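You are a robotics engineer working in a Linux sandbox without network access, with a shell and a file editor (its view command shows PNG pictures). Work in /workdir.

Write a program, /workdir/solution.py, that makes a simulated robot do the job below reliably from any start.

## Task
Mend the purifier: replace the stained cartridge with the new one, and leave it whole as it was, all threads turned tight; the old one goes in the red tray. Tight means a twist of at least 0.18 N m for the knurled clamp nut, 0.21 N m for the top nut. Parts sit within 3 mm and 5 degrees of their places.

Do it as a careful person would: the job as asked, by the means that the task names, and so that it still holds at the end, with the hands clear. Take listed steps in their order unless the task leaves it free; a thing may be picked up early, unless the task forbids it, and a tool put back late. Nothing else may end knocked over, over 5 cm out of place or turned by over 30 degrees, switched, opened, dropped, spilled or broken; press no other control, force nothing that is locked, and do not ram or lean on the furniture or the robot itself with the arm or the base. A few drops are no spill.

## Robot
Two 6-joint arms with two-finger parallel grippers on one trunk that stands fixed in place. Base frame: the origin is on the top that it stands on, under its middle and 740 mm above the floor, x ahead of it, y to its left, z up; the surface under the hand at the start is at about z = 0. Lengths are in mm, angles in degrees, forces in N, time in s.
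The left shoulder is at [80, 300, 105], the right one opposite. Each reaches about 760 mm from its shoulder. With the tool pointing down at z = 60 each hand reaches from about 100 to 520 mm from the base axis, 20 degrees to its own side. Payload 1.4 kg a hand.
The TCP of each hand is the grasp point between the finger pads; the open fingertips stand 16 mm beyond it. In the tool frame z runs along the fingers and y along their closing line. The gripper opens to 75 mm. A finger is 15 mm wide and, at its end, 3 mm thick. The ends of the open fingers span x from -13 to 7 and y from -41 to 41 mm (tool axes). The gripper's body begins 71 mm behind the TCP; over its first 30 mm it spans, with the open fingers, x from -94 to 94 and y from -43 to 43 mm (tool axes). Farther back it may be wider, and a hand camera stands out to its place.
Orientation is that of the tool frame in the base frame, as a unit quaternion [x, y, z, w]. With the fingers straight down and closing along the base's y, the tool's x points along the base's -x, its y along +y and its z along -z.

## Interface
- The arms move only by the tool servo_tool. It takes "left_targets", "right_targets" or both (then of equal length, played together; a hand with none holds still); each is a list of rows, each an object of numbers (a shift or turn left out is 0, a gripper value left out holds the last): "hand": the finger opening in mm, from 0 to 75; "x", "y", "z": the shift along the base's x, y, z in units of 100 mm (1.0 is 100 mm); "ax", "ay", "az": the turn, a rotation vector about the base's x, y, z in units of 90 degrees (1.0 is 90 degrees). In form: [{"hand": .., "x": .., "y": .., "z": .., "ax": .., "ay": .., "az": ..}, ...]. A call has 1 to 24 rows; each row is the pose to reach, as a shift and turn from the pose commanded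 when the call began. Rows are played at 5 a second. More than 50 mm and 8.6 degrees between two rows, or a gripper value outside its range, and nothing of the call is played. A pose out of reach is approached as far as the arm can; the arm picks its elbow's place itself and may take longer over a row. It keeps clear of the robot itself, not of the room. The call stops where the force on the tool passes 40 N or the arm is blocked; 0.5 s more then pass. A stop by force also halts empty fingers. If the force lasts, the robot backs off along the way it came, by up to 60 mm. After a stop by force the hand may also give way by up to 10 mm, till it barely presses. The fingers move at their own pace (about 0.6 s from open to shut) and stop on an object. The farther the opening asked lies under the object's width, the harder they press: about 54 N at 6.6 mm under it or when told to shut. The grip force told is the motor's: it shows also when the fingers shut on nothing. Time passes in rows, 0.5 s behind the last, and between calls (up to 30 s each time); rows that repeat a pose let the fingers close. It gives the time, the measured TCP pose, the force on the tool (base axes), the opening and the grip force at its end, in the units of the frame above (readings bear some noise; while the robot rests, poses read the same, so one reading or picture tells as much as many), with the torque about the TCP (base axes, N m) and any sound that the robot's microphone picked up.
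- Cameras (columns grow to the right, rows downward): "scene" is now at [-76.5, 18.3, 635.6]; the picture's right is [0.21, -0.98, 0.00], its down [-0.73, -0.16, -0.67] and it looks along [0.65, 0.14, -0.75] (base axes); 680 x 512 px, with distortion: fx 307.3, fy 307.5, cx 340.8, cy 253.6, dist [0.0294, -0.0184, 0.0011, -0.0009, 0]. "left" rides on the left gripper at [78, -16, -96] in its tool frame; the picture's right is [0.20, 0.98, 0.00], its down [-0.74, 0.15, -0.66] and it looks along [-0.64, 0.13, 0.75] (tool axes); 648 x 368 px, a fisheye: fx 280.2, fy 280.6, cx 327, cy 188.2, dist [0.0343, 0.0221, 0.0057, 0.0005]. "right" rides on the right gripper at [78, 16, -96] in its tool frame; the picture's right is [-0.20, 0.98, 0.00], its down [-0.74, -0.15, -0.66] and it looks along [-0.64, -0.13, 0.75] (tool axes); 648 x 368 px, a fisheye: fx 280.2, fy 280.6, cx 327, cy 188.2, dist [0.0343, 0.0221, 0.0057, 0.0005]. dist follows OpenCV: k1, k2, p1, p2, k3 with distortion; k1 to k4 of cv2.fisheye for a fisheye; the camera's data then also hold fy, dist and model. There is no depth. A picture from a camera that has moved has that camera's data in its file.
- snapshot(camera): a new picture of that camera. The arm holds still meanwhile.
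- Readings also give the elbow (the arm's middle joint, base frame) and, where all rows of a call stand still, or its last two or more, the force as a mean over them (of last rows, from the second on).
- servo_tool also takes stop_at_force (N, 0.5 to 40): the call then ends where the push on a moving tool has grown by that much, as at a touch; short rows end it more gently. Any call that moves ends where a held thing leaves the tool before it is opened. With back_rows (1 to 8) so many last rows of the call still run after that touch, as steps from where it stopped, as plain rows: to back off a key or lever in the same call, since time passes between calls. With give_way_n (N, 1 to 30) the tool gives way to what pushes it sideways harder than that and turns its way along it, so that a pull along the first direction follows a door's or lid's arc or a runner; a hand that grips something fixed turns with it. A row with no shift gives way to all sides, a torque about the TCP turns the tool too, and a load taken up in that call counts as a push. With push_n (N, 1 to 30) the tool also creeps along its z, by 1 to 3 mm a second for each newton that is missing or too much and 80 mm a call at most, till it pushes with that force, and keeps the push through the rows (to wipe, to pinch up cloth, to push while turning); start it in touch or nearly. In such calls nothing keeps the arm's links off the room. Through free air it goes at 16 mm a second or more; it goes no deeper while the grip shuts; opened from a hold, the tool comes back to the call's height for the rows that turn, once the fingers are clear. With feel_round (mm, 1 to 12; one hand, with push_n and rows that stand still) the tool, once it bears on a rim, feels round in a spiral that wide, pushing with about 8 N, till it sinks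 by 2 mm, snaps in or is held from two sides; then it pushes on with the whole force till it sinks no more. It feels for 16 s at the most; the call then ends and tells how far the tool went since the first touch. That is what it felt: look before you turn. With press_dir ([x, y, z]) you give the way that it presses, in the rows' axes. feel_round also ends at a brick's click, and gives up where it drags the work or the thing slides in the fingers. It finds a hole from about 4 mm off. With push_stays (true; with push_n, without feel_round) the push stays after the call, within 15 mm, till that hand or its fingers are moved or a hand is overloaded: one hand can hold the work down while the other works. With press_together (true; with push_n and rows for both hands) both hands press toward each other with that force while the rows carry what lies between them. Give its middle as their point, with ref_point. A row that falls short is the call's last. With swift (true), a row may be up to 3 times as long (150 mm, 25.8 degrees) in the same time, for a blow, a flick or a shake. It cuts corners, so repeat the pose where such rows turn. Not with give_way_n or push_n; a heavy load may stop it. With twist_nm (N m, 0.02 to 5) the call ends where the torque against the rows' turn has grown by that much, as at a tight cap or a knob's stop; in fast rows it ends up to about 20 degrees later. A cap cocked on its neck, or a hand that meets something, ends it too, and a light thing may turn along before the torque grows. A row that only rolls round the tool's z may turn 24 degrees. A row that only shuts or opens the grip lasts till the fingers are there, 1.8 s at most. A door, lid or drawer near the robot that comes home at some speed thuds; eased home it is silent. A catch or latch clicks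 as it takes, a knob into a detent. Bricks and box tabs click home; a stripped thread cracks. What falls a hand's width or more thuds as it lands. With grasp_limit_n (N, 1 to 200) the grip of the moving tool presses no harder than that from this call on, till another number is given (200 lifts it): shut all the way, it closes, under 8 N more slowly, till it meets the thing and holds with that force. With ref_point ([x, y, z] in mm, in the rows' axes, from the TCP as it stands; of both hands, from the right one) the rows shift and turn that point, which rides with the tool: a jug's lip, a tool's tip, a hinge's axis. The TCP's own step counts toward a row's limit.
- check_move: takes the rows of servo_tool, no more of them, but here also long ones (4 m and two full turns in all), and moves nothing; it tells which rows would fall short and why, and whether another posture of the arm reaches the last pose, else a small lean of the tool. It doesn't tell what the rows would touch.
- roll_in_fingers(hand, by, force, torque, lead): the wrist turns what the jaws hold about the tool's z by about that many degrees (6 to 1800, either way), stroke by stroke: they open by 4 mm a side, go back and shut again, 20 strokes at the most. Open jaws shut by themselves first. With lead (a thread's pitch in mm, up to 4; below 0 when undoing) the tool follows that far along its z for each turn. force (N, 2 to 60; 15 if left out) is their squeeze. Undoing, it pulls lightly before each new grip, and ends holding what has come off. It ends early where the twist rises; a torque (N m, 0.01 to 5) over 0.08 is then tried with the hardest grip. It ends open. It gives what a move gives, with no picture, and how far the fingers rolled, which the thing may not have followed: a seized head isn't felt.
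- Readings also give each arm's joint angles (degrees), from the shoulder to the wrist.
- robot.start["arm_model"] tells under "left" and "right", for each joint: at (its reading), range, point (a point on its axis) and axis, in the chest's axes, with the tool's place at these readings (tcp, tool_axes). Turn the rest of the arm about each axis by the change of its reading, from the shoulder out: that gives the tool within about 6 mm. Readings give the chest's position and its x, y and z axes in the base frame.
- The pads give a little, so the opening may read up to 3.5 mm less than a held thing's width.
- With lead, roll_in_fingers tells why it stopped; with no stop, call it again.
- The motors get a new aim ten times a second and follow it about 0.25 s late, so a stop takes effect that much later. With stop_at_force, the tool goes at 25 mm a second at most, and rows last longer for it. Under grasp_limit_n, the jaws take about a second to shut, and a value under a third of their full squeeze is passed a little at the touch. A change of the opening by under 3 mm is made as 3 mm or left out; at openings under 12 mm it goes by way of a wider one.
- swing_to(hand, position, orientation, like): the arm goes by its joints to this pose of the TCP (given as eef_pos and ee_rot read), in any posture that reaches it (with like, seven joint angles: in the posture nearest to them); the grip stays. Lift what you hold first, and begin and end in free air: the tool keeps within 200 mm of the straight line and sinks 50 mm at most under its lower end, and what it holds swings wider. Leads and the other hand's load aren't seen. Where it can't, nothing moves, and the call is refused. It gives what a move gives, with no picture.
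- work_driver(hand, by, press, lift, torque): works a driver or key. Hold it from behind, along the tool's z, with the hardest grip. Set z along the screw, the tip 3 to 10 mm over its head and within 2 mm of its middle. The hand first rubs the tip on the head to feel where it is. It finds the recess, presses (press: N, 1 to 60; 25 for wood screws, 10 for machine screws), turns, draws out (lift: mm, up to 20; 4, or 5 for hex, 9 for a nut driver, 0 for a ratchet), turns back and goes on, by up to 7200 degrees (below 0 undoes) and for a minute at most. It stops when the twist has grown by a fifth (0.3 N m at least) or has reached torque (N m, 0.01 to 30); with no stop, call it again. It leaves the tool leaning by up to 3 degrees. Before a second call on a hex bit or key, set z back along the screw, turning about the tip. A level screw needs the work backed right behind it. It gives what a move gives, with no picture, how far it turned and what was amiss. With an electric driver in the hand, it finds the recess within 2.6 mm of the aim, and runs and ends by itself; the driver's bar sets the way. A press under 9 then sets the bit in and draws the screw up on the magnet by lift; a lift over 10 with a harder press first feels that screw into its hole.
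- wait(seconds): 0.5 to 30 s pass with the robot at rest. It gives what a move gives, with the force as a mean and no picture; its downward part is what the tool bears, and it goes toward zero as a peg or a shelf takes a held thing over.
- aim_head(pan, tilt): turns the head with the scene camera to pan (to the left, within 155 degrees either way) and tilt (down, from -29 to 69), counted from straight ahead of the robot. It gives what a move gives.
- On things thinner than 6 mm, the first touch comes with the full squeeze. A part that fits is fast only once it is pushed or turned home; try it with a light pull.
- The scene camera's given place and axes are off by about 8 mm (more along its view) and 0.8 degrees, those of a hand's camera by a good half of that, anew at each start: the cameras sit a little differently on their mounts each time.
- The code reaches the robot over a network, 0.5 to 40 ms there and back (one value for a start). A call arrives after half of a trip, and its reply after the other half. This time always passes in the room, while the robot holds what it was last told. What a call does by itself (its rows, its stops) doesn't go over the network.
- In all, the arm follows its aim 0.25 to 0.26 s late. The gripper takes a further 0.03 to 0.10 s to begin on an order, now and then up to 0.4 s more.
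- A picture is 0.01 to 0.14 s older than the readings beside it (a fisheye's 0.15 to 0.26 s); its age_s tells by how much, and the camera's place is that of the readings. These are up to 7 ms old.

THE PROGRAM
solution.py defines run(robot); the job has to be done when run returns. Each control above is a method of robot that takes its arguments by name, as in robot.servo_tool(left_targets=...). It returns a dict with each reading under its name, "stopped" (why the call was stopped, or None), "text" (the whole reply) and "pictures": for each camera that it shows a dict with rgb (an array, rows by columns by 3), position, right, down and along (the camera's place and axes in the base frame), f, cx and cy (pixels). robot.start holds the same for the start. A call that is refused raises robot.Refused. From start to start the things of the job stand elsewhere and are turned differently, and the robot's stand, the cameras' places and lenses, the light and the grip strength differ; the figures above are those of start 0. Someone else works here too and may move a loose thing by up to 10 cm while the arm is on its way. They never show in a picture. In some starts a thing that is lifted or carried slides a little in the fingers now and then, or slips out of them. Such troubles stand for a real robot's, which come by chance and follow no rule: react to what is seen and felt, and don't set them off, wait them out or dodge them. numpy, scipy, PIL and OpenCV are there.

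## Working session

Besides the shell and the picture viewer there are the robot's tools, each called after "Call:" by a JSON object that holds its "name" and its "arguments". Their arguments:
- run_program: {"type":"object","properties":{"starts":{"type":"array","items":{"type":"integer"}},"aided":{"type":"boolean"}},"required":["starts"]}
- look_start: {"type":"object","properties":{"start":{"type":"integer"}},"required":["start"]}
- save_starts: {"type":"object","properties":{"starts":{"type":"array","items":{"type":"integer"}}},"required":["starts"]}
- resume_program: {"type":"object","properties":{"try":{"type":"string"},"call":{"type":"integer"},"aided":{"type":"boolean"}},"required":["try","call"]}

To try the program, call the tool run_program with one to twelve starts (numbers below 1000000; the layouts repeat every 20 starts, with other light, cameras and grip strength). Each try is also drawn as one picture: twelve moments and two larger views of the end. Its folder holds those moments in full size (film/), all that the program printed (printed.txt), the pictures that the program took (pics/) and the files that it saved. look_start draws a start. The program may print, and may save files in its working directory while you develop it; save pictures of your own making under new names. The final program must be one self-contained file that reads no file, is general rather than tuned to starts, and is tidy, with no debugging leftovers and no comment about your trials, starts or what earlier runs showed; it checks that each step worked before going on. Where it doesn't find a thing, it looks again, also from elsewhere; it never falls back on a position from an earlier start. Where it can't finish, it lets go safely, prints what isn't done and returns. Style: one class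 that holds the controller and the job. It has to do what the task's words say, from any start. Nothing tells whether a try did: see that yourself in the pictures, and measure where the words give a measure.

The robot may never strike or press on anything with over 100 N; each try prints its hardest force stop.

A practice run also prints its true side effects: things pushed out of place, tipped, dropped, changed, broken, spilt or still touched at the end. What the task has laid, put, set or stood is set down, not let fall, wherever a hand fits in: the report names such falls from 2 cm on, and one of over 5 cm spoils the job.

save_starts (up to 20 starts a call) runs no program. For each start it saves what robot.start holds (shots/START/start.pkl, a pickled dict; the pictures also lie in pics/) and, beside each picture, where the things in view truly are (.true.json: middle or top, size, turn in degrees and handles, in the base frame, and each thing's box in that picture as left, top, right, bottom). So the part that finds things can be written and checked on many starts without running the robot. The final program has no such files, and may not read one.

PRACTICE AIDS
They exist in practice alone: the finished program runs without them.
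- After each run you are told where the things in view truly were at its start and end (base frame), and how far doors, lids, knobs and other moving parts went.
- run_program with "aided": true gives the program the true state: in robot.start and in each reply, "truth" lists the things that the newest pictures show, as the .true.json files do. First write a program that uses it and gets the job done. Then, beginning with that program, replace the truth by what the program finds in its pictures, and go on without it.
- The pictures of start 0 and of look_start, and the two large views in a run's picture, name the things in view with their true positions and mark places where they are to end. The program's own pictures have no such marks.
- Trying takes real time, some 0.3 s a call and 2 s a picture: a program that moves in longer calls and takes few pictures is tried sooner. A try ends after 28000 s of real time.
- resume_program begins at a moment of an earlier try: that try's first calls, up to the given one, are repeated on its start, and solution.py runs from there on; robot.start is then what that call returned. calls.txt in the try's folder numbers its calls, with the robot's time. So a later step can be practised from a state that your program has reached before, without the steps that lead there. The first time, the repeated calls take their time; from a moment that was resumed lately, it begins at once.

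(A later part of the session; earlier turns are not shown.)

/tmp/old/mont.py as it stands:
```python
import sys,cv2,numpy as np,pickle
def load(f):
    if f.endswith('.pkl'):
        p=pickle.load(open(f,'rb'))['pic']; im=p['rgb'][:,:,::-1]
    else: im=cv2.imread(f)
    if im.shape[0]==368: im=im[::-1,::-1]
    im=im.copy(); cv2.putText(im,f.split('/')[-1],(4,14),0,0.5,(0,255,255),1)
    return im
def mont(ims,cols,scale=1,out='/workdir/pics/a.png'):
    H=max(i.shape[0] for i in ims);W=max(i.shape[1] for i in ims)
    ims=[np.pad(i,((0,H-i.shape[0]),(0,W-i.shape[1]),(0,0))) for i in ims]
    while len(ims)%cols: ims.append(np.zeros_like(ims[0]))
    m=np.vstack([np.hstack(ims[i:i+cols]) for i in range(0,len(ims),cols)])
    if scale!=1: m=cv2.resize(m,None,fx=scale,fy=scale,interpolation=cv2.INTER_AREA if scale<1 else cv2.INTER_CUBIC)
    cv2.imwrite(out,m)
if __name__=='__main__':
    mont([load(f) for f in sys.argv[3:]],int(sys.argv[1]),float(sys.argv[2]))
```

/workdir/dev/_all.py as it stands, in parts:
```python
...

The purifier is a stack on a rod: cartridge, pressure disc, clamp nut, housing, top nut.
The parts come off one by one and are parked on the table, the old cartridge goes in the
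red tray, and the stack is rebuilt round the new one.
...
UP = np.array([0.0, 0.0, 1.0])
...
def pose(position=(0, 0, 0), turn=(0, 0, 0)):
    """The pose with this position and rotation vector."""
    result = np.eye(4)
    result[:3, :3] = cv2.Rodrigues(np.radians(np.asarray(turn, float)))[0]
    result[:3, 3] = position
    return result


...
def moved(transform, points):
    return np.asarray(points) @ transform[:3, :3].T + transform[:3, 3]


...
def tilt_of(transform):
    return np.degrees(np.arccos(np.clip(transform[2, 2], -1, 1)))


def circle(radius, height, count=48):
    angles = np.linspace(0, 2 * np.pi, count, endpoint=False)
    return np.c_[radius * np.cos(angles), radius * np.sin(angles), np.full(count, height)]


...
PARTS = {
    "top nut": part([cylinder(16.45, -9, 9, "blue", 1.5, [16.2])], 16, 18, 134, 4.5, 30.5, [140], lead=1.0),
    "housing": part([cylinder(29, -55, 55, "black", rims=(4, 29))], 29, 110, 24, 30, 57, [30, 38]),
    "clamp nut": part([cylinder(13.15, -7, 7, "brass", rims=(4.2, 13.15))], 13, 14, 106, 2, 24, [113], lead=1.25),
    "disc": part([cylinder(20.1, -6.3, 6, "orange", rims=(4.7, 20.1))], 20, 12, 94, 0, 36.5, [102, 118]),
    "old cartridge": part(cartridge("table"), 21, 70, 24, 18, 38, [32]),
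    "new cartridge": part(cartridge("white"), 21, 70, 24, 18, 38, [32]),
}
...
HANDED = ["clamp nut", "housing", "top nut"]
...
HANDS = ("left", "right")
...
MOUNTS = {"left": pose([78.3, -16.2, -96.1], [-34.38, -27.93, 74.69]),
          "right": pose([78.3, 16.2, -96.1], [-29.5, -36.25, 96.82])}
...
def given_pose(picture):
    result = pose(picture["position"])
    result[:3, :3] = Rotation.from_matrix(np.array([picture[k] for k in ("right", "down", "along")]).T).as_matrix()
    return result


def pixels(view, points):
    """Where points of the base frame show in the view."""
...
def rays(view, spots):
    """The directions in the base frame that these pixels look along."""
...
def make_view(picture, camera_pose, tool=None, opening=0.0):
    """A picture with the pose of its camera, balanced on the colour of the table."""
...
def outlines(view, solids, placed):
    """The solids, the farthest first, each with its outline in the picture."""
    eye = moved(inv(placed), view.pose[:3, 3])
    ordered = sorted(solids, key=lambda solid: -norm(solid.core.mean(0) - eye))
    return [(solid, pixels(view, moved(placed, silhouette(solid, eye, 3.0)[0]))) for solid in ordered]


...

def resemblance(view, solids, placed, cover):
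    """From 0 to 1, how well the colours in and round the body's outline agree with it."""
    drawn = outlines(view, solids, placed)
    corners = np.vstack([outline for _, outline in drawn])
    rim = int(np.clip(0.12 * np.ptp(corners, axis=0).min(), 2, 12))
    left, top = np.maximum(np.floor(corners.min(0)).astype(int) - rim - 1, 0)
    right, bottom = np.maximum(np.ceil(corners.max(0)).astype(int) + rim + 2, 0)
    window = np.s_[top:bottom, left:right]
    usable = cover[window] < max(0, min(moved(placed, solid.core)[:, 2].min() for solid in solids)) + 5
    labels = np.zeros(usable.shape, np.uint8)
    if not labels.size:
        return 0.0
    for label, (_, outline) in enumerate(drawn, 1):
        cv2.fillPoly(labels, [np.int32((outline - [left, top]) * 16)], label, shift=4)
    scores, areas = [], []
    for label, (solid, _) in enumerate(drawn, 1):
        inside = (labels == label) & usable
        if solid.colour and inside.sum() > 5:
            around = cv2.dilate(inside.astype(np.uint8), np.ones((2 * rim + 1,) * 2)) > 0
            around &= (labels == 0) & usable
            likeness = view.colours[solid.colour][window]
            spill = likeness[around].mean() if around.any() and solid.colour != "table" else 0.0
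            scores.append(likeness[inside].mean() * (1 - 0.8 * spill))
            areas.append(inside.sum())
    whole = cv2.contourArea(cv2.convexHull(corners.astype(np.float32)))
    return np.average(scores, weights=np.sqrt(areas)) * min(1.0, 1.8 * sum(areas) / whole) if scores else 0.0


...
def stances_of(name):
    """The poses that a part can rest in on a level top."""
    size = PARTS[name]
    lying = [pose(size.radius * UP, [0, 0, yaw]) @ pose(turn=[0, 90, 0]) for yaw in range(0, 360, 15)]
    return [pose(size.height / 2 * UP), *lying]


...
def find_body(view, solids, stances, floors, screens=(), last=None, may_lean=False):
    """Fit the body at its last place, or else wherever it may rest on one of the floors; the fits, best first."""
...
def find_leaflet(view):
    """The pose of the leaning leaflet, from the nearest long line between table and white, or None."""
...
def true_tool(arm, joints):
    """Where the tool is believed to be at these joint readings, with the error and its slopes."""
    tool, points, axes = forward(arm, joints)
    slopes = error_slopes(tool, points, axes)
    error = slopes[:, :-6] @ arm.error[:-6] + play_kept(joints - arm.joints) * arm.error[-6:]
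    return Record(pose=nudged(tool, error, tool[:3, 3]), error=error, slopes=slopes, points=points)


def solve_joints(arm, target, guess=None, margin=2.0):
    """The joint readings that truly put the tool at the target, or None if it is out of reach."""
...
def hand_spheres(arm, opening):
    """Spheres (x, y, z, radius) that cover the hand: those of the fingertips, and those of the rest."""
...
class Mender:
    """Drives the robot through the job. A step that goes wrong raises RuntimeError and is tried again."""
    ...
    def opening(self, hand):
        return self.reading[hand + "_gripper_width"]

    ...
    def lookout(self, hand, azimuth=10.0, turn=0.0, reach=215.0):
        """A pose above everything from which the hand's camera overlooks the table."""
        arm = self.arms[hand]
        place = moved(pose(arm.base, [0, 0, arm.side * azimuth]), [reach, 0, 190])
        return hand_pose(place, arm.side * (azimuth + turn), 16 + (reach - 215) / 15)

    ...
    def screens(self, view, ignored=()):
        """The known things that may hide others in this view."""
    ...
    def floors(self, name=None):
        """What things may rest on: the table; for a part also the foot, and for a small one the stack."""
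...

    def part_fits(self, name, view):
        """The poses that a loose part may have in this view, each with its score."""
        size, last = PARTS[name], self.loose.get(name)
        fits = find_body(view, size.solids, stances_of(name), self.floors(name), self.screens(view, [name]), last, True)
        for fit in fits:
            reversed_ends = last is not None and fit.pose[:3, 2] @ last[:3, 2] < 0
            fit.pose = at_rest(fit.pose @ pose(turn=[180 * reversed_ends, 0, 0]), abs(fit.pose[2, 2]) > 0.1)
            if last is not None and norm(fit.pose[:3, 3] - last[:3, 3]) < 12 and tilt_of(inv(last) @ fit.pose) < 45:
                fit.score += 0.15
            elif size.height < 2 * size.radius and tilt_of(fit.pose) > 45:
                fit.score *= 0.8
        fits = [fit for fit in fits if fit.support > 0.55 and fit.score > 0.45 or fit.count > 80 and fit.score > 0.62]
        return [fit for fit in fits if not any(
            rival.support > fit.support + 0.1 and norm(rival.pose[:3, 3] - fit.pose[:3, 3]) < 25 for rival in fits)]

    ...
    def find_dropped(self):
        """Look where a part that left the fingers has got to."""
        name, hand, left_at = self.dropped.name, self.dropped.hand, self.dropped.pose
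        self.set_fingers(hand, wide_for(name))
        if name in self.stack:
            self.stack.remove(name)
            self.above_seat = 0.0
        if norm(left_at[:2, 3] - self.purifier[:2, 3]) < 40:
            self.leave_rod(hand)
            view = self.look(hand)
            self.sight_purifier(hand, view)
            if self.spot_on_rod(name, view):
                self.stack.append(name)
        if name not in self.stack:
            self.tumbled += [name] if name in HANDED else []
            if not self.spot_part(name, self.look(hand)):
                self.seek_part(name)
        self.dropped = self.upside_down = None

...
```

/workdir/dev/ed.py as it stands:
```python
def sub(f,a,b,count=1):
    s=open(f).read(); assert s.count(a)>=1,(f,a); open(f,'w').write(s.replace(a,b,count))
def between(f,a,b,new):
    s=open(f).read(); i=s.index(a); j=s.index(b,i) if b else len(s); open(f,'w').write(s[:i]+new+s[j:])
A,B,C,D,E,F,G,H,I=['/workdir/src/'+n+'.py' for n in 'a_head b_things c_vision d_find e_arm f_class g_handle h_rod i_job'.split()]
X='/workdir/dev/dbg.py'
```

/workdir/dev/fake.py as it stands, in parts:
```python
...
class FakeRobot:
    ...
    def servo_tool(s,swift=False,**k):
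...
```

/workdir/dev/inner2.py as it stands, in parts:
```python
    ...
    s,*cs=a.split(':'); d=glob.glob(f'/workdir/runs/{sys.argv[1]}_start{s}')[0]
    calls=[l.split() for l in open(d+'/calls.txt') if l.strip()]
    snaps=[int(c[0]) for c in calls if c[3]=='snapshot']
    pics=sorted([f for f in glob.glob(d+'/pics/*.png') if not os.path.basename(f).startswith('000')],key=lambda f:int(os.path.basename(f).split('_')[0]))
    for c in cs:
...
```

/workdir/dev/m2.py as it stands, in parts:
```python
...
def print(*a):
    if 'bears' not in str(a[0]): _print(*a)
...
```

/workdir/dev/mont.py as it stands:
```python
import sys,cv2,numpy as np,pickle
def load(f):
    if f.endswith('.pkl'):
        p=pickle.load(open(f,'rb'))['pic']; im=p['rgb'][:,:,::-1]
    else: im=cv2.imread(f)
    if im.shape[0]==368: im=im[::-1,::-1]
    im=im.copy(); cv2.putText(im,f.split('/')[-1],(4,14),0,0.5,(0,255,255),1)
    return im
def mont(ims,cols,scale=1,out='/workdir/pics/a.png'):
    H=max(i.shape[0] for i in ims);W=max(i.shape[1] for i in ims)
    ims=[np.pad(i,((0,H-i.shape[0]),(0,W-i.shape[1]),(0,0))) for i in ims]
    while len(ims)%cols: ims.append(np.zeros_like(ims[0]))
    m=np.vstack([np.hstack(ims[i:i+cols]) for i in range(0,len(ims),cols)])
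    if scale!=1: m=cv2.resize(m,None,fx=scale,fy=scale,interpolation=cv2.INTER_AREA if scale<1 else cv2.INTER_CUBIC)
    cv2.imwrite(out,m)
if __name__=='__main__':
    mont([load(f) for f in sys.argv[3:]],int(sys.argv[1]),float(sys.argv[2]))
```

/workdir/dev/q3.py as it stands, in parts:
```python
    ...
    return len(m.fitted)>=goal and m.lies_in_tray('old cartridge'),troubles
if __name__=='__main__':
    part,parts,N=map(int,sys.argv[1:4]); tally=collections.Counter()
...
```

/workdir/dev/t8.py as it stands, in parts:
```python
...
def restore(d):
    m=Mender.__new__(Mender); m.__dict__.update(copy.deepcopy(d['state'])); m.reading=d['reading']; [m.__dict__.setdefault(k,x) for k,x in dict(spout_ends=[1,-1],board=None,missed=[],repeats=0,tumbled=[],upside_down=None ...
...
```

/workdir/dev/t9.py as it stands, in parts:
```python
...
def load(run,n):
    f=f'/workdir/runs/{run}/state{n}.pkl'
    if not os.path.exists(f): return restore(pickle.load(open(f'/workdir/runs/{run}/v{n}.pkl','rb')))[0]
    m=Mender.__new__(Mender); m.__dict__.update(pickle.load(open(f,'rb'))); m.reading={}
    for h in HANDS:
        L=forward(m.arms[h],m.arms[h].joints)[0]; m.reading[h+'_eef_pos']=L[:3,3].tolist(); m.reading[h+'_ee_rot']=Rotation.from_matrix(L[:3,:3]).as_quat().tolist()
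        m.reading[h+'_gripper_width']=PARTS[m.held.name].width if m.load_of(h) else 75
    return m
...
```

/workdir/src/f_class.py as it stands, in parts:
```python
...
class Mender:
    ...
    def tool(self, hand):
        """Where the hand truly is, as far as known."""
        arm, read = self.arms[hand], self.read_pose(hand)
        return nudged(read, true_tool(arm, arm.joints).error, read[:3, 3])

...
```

```bash
cd /workdir/dev; cat T.py | head -40; cat > w1.py <<'E'
from T import *
import json,glob
d='/workdir/runs/035_start129'
calls=[l.split() for l in open(d+'/calls.txt') if l.strip()]
snaps=[int(c[0]) for c in calls if c[3]=='snapshot']
pics=sorted([f for f in glob.glob(d+'/pics/*.png') if not os.path.basename(f).startswith('000')],key=lambda f:int(os.path.basename(f).split('_')[0]))
def view(c):
    f=pics[snaps.index(c)]; p=json.load(open(f[:-3]+'json')); p['rgb']=cv2.imread(f)[:,:,::-1].copy()
    P=given_pose(p); cam=f.split('_')[-1][:-4]
    return make_view(p,P) if cam=='scene' else make_view(p,P,P@inv(MOUNTS[cam]),75.0)
start=pickle.load(open(sorted(glob.glob('/workdir/shots/*/start.pkl'))[0],'rb'))
def mender():
    m=Mender(Record(start=start,Refused=KeyError)); m.purifier=pose([154,-16,0],[0,0,10]); m.stack=['old cartridge','disc','clamp nut']
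    m.loose={'new cartridge':pose([240,153,43]),'top nut':pose([403,-334,9])}; m.leaflet=find_leaflet(view(20)); return m
if __name__=='__main__':
  m=mender(); ims=[]
  for c in (111,113,116,119,122,125):
    v=view(c); size=PARTS['housing']
    fits=find_body(v,size.solids,stances_of('housing'),m.floors('housing'),m.screens(v,['housing']),None,True)
    print(c,[(f.pose[:3,3].round(),round(tilt_of(f.pose)),round(f.score,2),round(f.support,2),f.count) for f in fits]); print('   kept',[f.pose[:3,3].round() for f in m.part_fits('housing',v)])
    im=np.clip(v.image[:,:,::-1],0,255).astype('uint8').copy()
    for k,f in enumerate(fits):
        for _,o in outlines(v,size.solids,f.pose): cv2.polylines(im,[np.int32(o)],True,(0,255,0) if k==0 else (0,0,255),1)
    ims.append(im)
  mont(ims,3,0.75)
E
python w1.py
```

```text
"offline helpers on top of the sources"
import sys,pickle,glob,json,os,time
src=''.join(open(f).read() for f in sorted(glob.glob('/workdir/src/[a-z]_*.py')))
exec(compile(src,'/workdir/dev/_all.py','exec')); open('/workdir/dev/_all.py','w').write(src)
np.set_printoptions(precision=2, suppress=True, linewidth=170)
from mont import mont
_load=pickle.load
def _load_view(f):
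    d=_load(f)
    if isinstance(d,dict) and 'pic' in d and d['pic']['rgb'].ndim<3: d['pic']['rgb']=cv2.imdecode(d['pic']['rgb'],1)
    return d
pickle.load=_load_view
def readpose(l,h):
    T=pose(l[h+'_eef_pos']); T[:3,:3]=Rotation.from_quat(l[h+'_ee_rot']).as_matrix(); return T
def overlay(view,items,S=2,box=None,flip=None):
    im=cv2.resize(np.clip(view.image[:,:,::-1],0,255).astype('uint8'),None,fx=S,fy=S,interpolation=cv2.INTER_CUBIC)
    for edges,T in items:
        for e in edges:
            q,n,w=match_edge(view,e,T,2); uv=pixels(view,moved(T,e.points)); ok=(w>.2)&(np.abs(np.sum((uv-q)*n,1))<1)
            for p,o in zip(uv,ok): cv2.circle(im,tuple(np.int32((p+.5)*S)),1,(0,255,0) if o else (255,0,255),-1)
    if box: im=im[box[1]*S:box[3]*S,box[0]*S:box[2]*S]
    return im[::-1,::-1].copy() if (view.lens.fisheye if flip is None else flip) else im
PAL=dict(table=(40,70,110),wood=(120,200,200),white=(255,255,255),black=(0,0,0),blue=(255,0,0),slate=(255,255,0),orange=(0,140,255),brass=(0,255,0),red=(0,0,255))
def classes(view):
    im=sum(view.colours[k][...,None]*np.array(PAL.get(k,(255,0,255))) for k in view.colours).astype('uint8')
    return im[::-1,::-1].copy() if view.lens.fisheye else im
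111 []
   kept []
113 [(array([105., 546.,  30.]), 69, np.float64(0.66), np.float64(0.71), 41), (array([111., 549.,  31.]), 90, np.float64(0.43), np.float64(0.22), 13), (array([112., 549.,  31.]), 90, np.float64(0.41), np.float64(0.2), 12), (array([116., 541.,  57.]), 0, np.float64(0.22), np.float64(0.06), 2)]
   kept [array([105., 546.,  30.])]
116 [(array([255., 460.,  31.]), 90, np.float64(0.25), np.float64(0.21), 24), (array([255., 459.,  31.]), 90, np.float64(0.25), np.float64(0.21), 24), (array([236., 474.,  58.]), 0, np.float64(0.2), np.float64(0.11), 10)]
   kept []
119 [(array([114., 550.,  31.]), 90, np.float64(0.41), np.float64(0.2), 12), (array([113., 552.,  31.]), 90, np.float64(0.39), np.float64(0.16), 9), (array([122., 543.,  57.]), 0, np.float64(0.22), np.float64(0.06), 2)]
   kept []
122 [(array([254., 459.,  31.]), 90, np.float64(0.25), np.float64(0.21), 24), (array([254., 459.,  31.]), 90, np.float64(0.25), np.float64(0.2), 23), (array([238., 475.,  57.]), 0, np.float64(0.21), np.float64(0.12), 10)]
   kept []
125 [(array([ 61., 354.,  34.]), 90, np.float64(0.82), np.float64(0.55), 55), (array([ 61., 353.,  34.]), 90, np.float64(0.81), np.float64(0.54), 55), (array([ 59., 370.,  60.]), 13, np.float64(0.51), np.float64(0.7), 37), (array([ 62., 388.,  57.]), 0, np.float64(0.26), np.float64(0.14), 8)]
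   kept [array([ 59., 370.,  60.])]
```

View /workdir/pics/a.png

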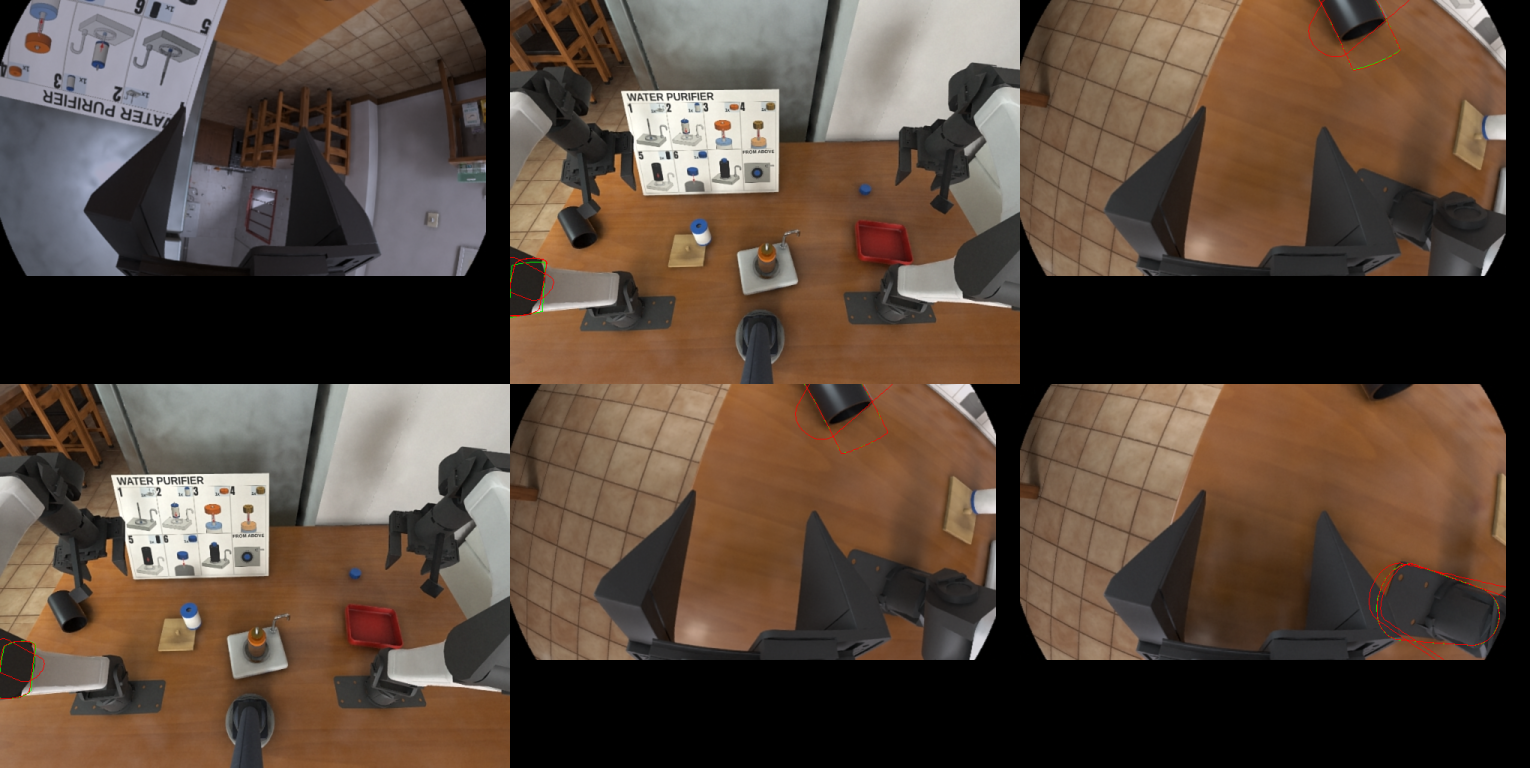

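```bash
cd /workdir/dev; cp -r ../src ../src_ctx12_start; cat > w2.py <<'E'
from t8 import *
fs=[]
for r in ('030_start94','030_start88','030_start90'):
    for f in sorted(glob.glob(f'/workdir/runs/{r}/v*.pkl'),key=lambda f:int(f.split('/v')[-1][:-4]))[:12]:
        d=pickle.load(open(f,'rb'))
        if d['camera']=='scene': fs.append(f)
print(fs)
d=pickle.load(open(fs[0],'rb')); m,v=restore(d)
for h in HANDS:
    t=true_tool(m.arms[h],m.arms[h].joints); print(h,m.arms[h].joints,'\n',t.points,t.pose[:3,3],d['reading'][h+'_elbow'])
def link(a,b,r):
    return Record(core=np.vstack([a+circle(0.1,0,3),b+circle(0.1,0,3)]),fillet=r)
im=cv2.resize(np.clip(v.image[:,:,::-1]*1.4,0,255).astype('uint8'),None,fx=2,fy=2)
for h in HANDS:
    arm=m.arms[h]; t=true_tool(arm,arm.joints)
    for p in t.points: cv2.circle(im,tuple(np.int32(pixels(v,p[None])[0]*2)),4,(0,255,0),-1)
    for s in np.vstack(hand_spheres(arm,m.opening(h))):
        c=moved(t.pose,s[:3]); cv2.circle(im,tuple(np.int32(pixels(v,c[None])[0]*2)),int(2*s[3]*307/((c-v.pose[:3,3])@v.pose[:3,2])),(0,255,255),1)
    for x in (-40,40):
        for y in (-100,100): cv2.circle(im,tuple(np.int32(pixels(v,(arm.base+[x,y,0])[None])[0]*2)),3,(0,0,255),-1)
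cv2.imwrite('/workdir/pics/a.png',im)
E
ls ../runs | tail -50 | tr '\n' ' '; python w2.py
```

```text
030_start85 030_start86 030_start87 030_start88 030_start89 030_start90 030_start91 030_start92 030_start93 030_start94 030_start95 031_start100 031_start101 031_start102 031_start103 031_start104 031_start105 031_start106 031_start107 031_start96 031_start97 031_start98 031_start99 032_start104 032_start108 032_start113 032_start116 033_start104 033_start108 033_start113 033_start116 034_start101 034_start104 034_start108 034_start113 034_start116 034_start96 035_start120 035_start121 035_start122 035_start123 035_start124 035_start125 035_start126 035_start127 035_start128 035_start129 035_start130 035_start131 036_start129 ['/workdir/runs/030_start94/v19.pkl', '/workdir/runs/030_start94/v21.pkl', '/workdir/runs/030_start88/v19.pkl', '/workdir/runs/030_start88/v21.pkl', '/workdir/runs/030_start90/v18.pkl', '/workdir/runs/030_start90/v20.pkl']
left [-10.2 -15.9 101.2  78.8  89.8  -0.1] 
 [[ 60.1  300.    64.1 ]
 [ 79.8  303.48 105.  ]
 [  8.63 290.76 358.92]
 [244.11 333.04 438.79]
 [301.39 343.4  378.44]
 [273.54 338.23 333.72]] [267.3  336.73 195.68] [9.0, 290.8, 358.9]
right [-10.  -15.8 101.   78.9  90.3  -0.1] 
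 [[  60.1  -300.     64.1 ]
 [  79.81 -303.4   105.  ]
 [   9.01 -290.98  359.06]
 [ 244.44 -332.42  439.34]
 [ 301.88 -342.59  379.04]
 [ 273.87 -337.89  334.27]] [ 267.45 -337.48  196.19] [8.9, -291.0, 359.2]
```

View /workdir/pics/a.png

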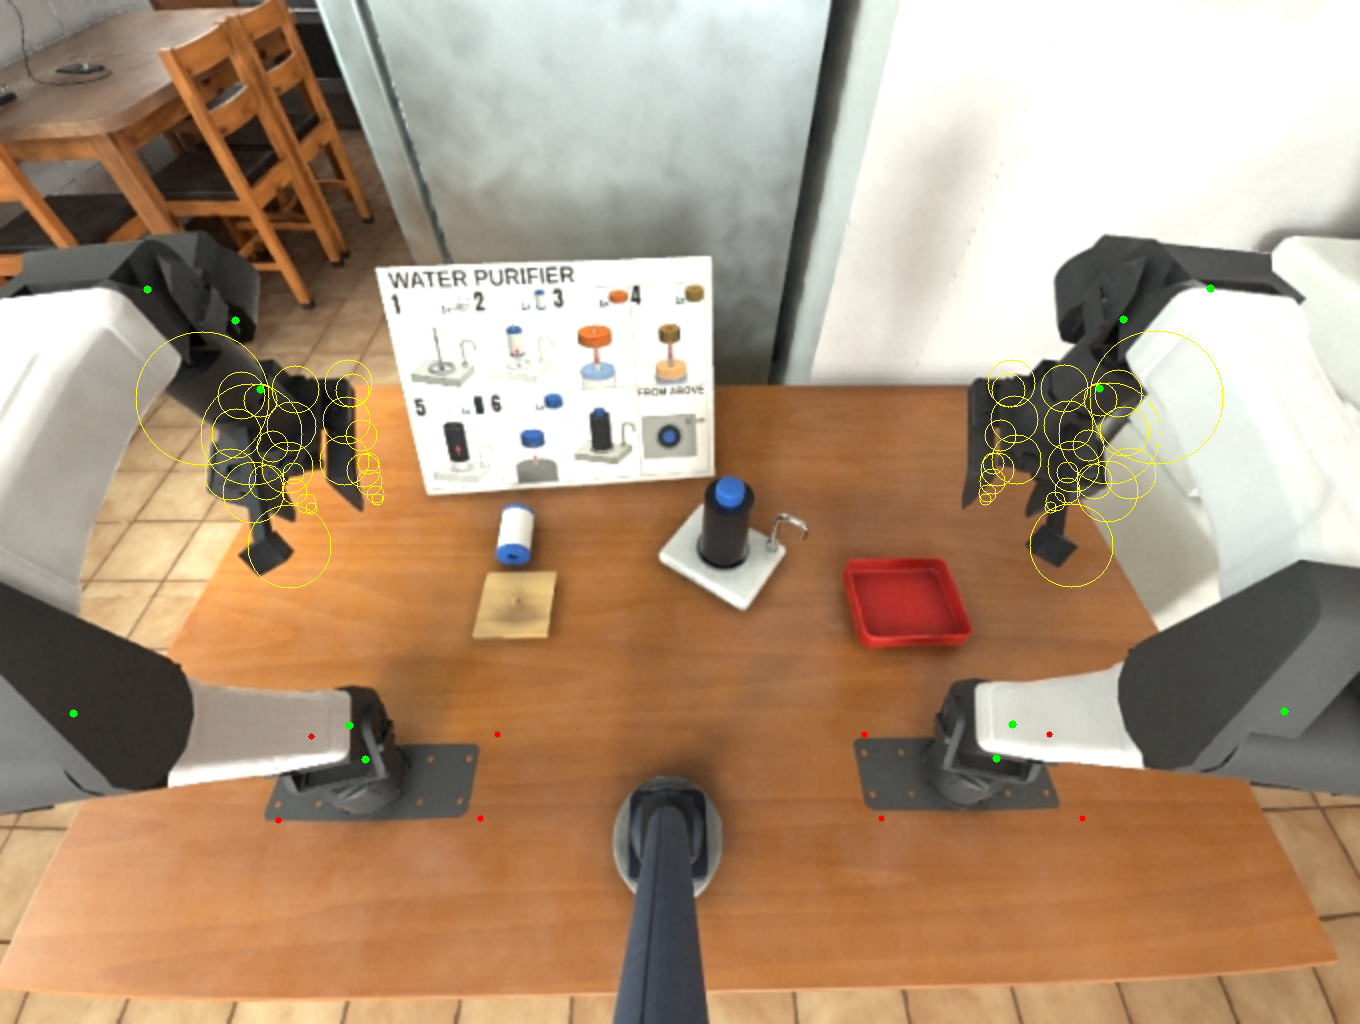

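```bash
cd /workdir/dev; cat > /tmp/e.py <<'E'
from ed import *
sub(D,'''def resemblance(view, solids, placed, cover):''','''def without_black(view, spheres):
    """The view with no black where it shows these spheres; those about its own camera don't count."""
    height, width = view.image.shape[:2]
    spots = np.mgrid[0:height:4, 0:width:4][::-1].reshape(2, -1).T + 1.5
    offsets = spheres[:, :3] - view.pose[:3, 3]
    far = norm(offsets, axis=1) > 190
    grazing = np.sqrt(np.sum(offsets[far] ** 2, 1) - spheres[far, 3] ** 2)
    clear = np.all(rays(view, spots) @ offsets[far].T < grazing, 1).reshape(-(-height // 4), -1)
    black = view.colours["black"] * cv2.resize(np.float32(clear), (width, height))
    return Record(**{**vars(view), "colours": {**view.colours, "black": black}})


def resemblance(view, solids, placed, cover):''')
sub(F,'''    def part_fits(self, name, view):
        """The poses that a loose part may have in this view, each with its score."""
        size, last = PARTS[name], self.loose.get(name)
''','''    def body_spheres(self):
        """Spheres that cover the robot, with room for the errors of its arms and cameras."""
        links, spheres = [(0 * UP, 400 * UP)], []
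        for hand, arm in self.arms.items():
            chain, local = true_tool(arm, arm.joints), np.vstack(hand_spheres(arm, self.opening(hand)))
            spheres.append(np.c_[moved(chain.pose, local[:, :3]), local[:, 3] + 10])
            links += [(arm.base - [0, 70, 0], arm.base + [0, 70, 0]), *zip(chain.points, chain.points[1:5])]
        return np.vstack(spheres + [np.c_[np.linspace(*link, 8), np.full(8, 56)] for link in links])

    def part_fits(self, name, view):
        """The poses that a loose part may have in this view, each with its score. The robot is as black as one."""
        size, last, view = PARTS[name], self.loose.get(name), without_black(view, self.body_spheres())
''')
sub(I,'''            self.tumbled += [name] if name in HANDED else []
''','''            self.tumbled += [name] if name in HANDED else []
            self.mapped = False
''')
E
PYTHONPATH=. python /tmp/e.py; cat > w3.py <<'E'
from w1 import *
m=mender(); ims=[]
for c in (111,113,116,119,122,125,221,406,408,409):
    v=view(c); size=PARTS['housing']
    for h in HANDS: m.arms[h].joints=solve_joints(m.arms[h],m.lookout(h))
    if v.tool is not None: m.arms['left'].joints=solve_joints(m.arms['left'],v.tool,margin=-10)
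    v2=without_black(v,m.body_spheres())
    fits=find_body(v2,size.solids,stances_of('housing'),m.floors('housing'),m.screens(v,['housing']),None,True)
    print(c,[(f.pose[:3,3].round().tolist(),round(tilt_of(f.pose)),float(round(f.score,2)),float(round(f.support,2)),f.count) for f in fits]); print('   kept',[f.pose[:3,3].round() for f in m.part_fits('housing',v)])
    im=np.clip(v.image[:,:,::-1],0,255); k=(v2.colours['black']<0.5*v.colours['black']); im[k]=im[k]*0.7+[60,0,60]; im=np.clip(im,0,255).astype('uint8').copy()
    for k,f in enumerate(fits):
        for _,o in outlines(v,size.solids,f.pose): cv2.polylines(im,[np.int32(o)],True,(0,255,0) if k==0 else (0,0,255),1)
    if c in (113,119,221,116,125,406): ims.append((im.shape[0],im))
mont([i for _,i in sorted(ims,key=lambda x:-x[0])],3,0.75)
E
python w3.py
```

```text
111 []
   kept []
113 [([241.0, 479.0, 31.0], 90, 0.18, 0.35, 27), ([242.0, 477.0, 31.0], 90, 0.18, 0.33, 26), ([-60.0, 10.0, 57.0], 0, 0.14, 0.1, 4), ([221.0, 450.0, 57.0], 0, 0.14, 0.2, 16), ([-58.0, 15.0, 31.0], 90, 0.11, 0.19, 6)]
   kept []
116 [([255.0, 460.0, 31.0], 90, 0.25, 0.21, 24), ([255.0, 459.0, 31.0], 90, 0.25, 0.21, 24), ([236.0, 474.0, 58.0], 0, 0.2, 0.11, 10)]
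   kept []
119 [([258.0, 493.0, 35.0], 73, 0.24, 0.68, 52), ([-63.0, 11.0, 57.0], 0, 0.19, 0.2, 7), ([234.0, 472.0, 31.0], 90, 0.18, 0.35, 27), ([241.0, 478.0, 31.0], 90, 0.18, 0.32, 25), ([219.0, 448.0, 57.0], 0, 0.13, 0.18, 14), ([-62.0, 5.0, 31.0], 90, 0.09, 0.07, 2)]
   kept []
122 [([254.0, 459.0, 31.0], 90, 0.25, 0.21, 24), ([254.0, 459.0, 31.0], 90, 0.25, 0.2, 23), ([238.0, 475.0, 57.0], 0, 0.21, 0.12, 10)]
   kept []
125 []
   kept []
221 [([-59.0, 11.0, 57.0], 0, 0.16, 0.17, 7), ([-62.0, 15.0, 31.0], 90, 0.12, 0.2, 6), ([238.0, 473.0, 31.0], 90, 0.08, 0.15, 12), ([235.0, 522.0, 31.0], 90, 0.08, 0.18, 14), ([238.0, 472.0, 31.0], 90, 0.08, 0.13, 10)]
   kept []
406 [([147.0, 441.0, 63.0], 11, 0.75, 0.79, 126), ([143.0, 446.0, 56.0], 3, 0.57, 0.48, 68), ([150.0, 457.0, 31.0], 90, 0.48, 0.31, 44), ([-36.0, 329.0, 30.0], 90, 0.47, 0.38, 65), ([-31.0, 326.0, 30.0], 91, 0.46, 0.39, 67), ([-13.0, 332.0, 57.0], 1, 0.28, 0.24, 29)]
   kept [array([147., 441.,  63.])]
408 [([-61.0, 11.0, 57.0], 0, 0.16, 0.14, 5), ([247.0, -339.0, 31.0], 90, 0.12, 0.3, 25), ([227.0, -320.0, 57.0], 0, 0.1, 0.23, 19), ([243.0, 480.0, 31.0], 90, 0.09, 0.15, 12), ([-62.0, 10.0, 31.0], 90, 0.09, 0.03, 1)]
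   kept []
409 [([295.0, 505.0, 24.0], 90, 0.71, 0.69, 95), ([295.0, 505.0, 24.0], 90, 0.71, 0.66, 90), ([332.0, 697.0, 31.0], 90, 0.33, 0.5, 53), ([332.0, 697.0, 31.0], 90, 0.33, 0.5, 53), ([268.0, 488.0, 56.0], 0, 0.24, 0.2, 30)]
   kept [array([295., 505.,  24.]), array([295., 505.,  24.])]
```

View /workdir/pics/a.png

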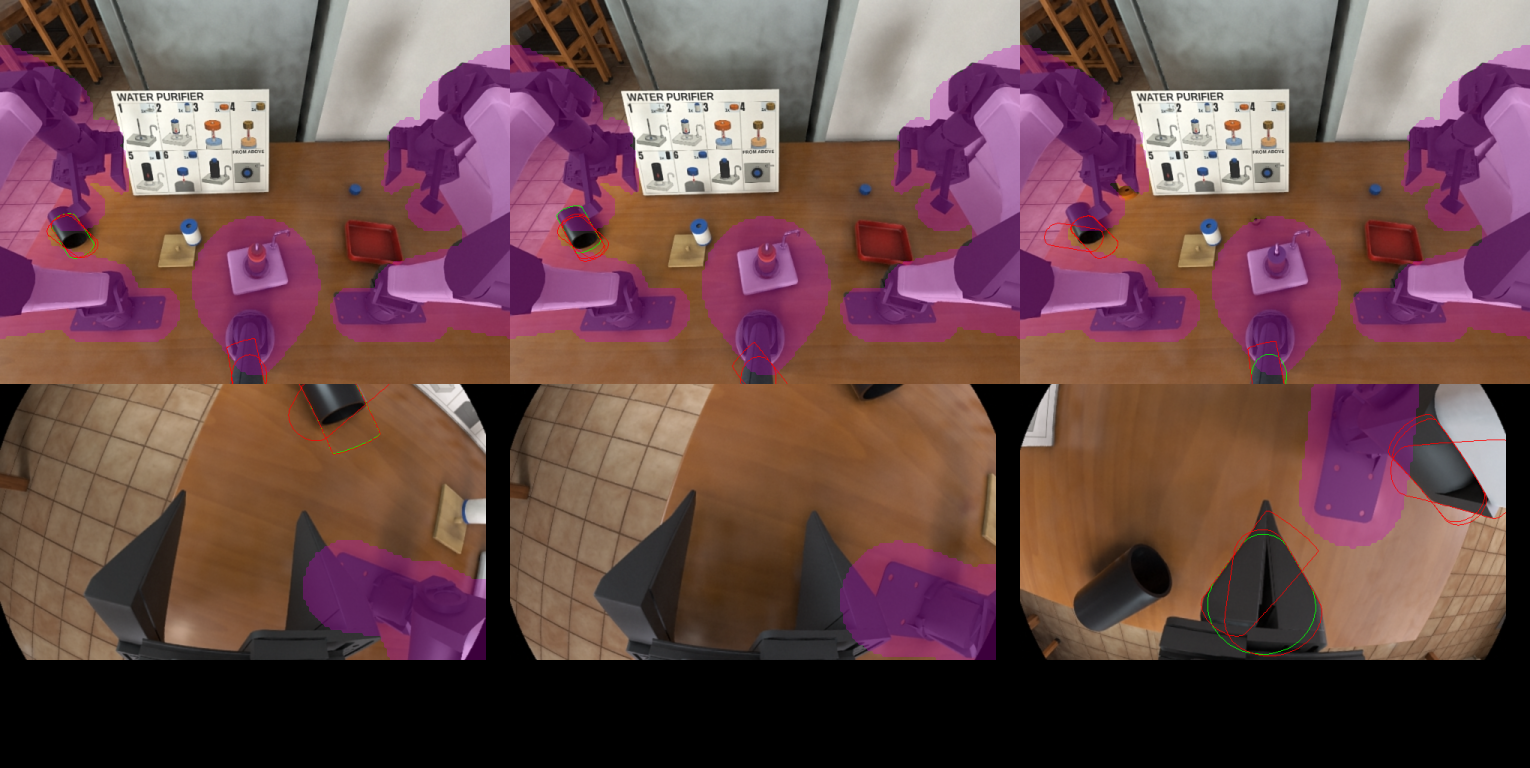

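```bash
cd /workdir/dev; sed -i 's/links, spheres = \[(0 \* UP, 400 \* UP)\], \[\]/links, spheres = [([0, 0, 0], [-70, 0, 250])], []/' ../src/f_class.py; python w3.py | grep kept | tr '\n' ' '; cat > w4.py <<'E'
from t8 import *
import multiprocessing as mp, T
def one(f):
    try: d=pickle.load(open(f,'rb'))
    except Exception: return None
    if 'housing' not in d['state']['loose'] or 'mount' not in vars(d['state']['arms']['left']): return None
    m,v=restore(d)
    if d['camera']!='scene' and norm(v.tool[:2,3]-m.loose['housing'][:2,3])>90: return None
    best=lambda fs:(lambda b:(b.pose[:3,3].round(),round(float(b.score),2)))(max(fs,key=lambda x:x.score)) if fs else None
    try:
        new=best(m.part_fits('housing',v)); m.body_spheres=lambda:np.array([[0,0,5000.,1]]); old=best(m.part_fits('housing',v))
    except Exception as e: return f,'ERR',repr(e),None,None
    return f,d['camera'],m.loose['housing'][:3,3].round(),old,new
fs=[f for r in ('026','027','028','029','030') for f in glob.glob(f'/workdir/runs/{r}_*/v*.pkl')]
print(len(fs),mp.cpu_count())
with mp.Pool(min(8,mp.cpu_count())) as p: R=[r for r in p.map(one,fs,20) if r]
same=0
for f,cam,last,old,new in R:
    if cam!='ERR' and ((old is None and new is None) or old and new and norm(old[0]-new[0])<2.5): same+=1
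    else: print(f[14:],cam,last,old,new)
print(same,'of',len(R),'same; found',sum(r[3] is not None for r in R),sum(r[4] is not None for r in R))
E
time OMP_NUM_THREADS=1 timeout 560 python w4.py
```

```text
   kept []    kept []    kept []    kept []    kept []    kept []    kept []    kept [array([147., 441.,  63.])]    kept []    kept [array([295., 505.,  24.]), array([295., 505.,  24.])] 1140 2
30 of 30 same; found 30 30
real	1m23.142s
user	2m35.745s
sys	0m3.241s
```

```bash
cd /workdir; sed -n 372,379p runs/035_start126/calls.txt; cat > solution.py <<'E'
import numpy as np
from scipy.spatial.transform import Rotation


def run(robot):
    reading = robot.start
    first = Rotation.from_quat(reading["left_ee_rot"])
    print("at rest", reading["left_ft_torque"], reading["left_ft_force"], reading["left_gripper_width"])
    total = 0
    for step in (0, 1, 1, 1, 1, 1, 1.5, 1.5, 2, 2, 3, 3, 4, 4, 5, 6):
        point = Rotation.from_quat(reading["left_ee_rot"]).apply([-1.5, 0, 7]).tolist()
        reading = robot.servo_tool(left_targets=[{"az": step / 90}] * 3, ref_point=point)
        total += step
        turned = (Rotation.from_quat(reading["left_ee_rot"]) * first.inv()).as_rotvec(degrees=True)[2]
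        print(total, round(turned, 1), reading["left_ft_torque"][2], reading["left_gripper_width"])
E
```

```text
372 608.9 s servo_tool
373 608.9 s snapshot
374 610.4 s servo_tool
375 610.4 s snapshot
376 612.0 s servo_tool
377 613.0 s servo_tool
378 613.0 s snapshot
379 616.8 s servo_tool
```

Call:
{"name": "resume_program", "arguments": {"try": "035_start126", "call": 375}}

```text
start 126: the program ran to its end; ended at 628 s after 16 calls; force stops 0; side effects: wf disc is still touched; wf nut is still touched; picture: runs/037_start126/film.png
truly, at the start (base frame, mm): purifier foot middle [196.0, 102.0, 72.0], turned -63.0 degrees; new cartridge middle [233.0, 316.0, 43.0], turned 71.0 degrees; purifier housing middle [191.0, 113.0, 79.0], turned -63.0 degrees; top nut middle [191.0, 113.0, 143.0], turned -63.0 degrees; scrap top [219.0, -164.0, 4.0], turned -113.0 degrees; purifier leaflet middle [488.0, 324.0, 133.0], turned -94.0 degrees; spare board middle [210.0, 340.0, 10.0], turned -90.0 degrees; red tray middle [219.0, -164.0, 15.0], turned -113.0 degrees
truly, at the end (base frame, mm): purifier foot middle [190.0, 108.0, 72.0], turned -62.0 degrees; new cartridge middle [185.0, 119.0, 59.0], turned -31.0 degrees; pressure disc middle [185.0, 119.0, 100.0], turned -152.0 degrees; purifier housing middle [123.0, -42.0, 55.0], turned -116.0 degrees; knurled clamp nut middle [185.0, 119.0, 113.0], turned -54.0 degrees; top nut middle [253.0, 498.0, 9.0], turned 37.0 degrees; stained cartridge middle [222.0, -163.0, 39.0], turned -116.0 degrees; scrap top [219.0, -164.0, 4.0], turned -113.0 degrees; spare board middle [210.0, 340.0, 10.0], turned -90.0 degrees; red tray middle [219.0, -164.0, 15.0], turned -113.0 degrees; purifier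 leaflet middle [488.0, 324.0, 133.0], turned -94.0 degrees
at rest [0.07, -0.21, 0.29] [-3.1, -1.2, 3.3] 23.1
0 -0.1 0.18 23.1
1 0.0 0.14 23.1
2 0.2 0.03 23.1
3 0.3 -0.02 23.1
4 0.9 -0.11 23.0
5 1.8 -0.19 23.0
6.5 2.9 -0.22 23.0
8.0 4.3 -0.24 23.0
10.0 6.2 -0.21 23.0
12.0 7.8 -0.21 23.0
15.0 11.3 -0.23 23.0
18.0 14.2 -0.21 23.0
22.0 18.4 -0.21 23.1
26.0 21.8 -0.18 23.1
31.0 27.1 -0.19 23.1
37.0 33.2 -0.19 23.1
```

```bash
cd /workdir; cp dev/final_11.py solution.py
```

```text
(no output)
```

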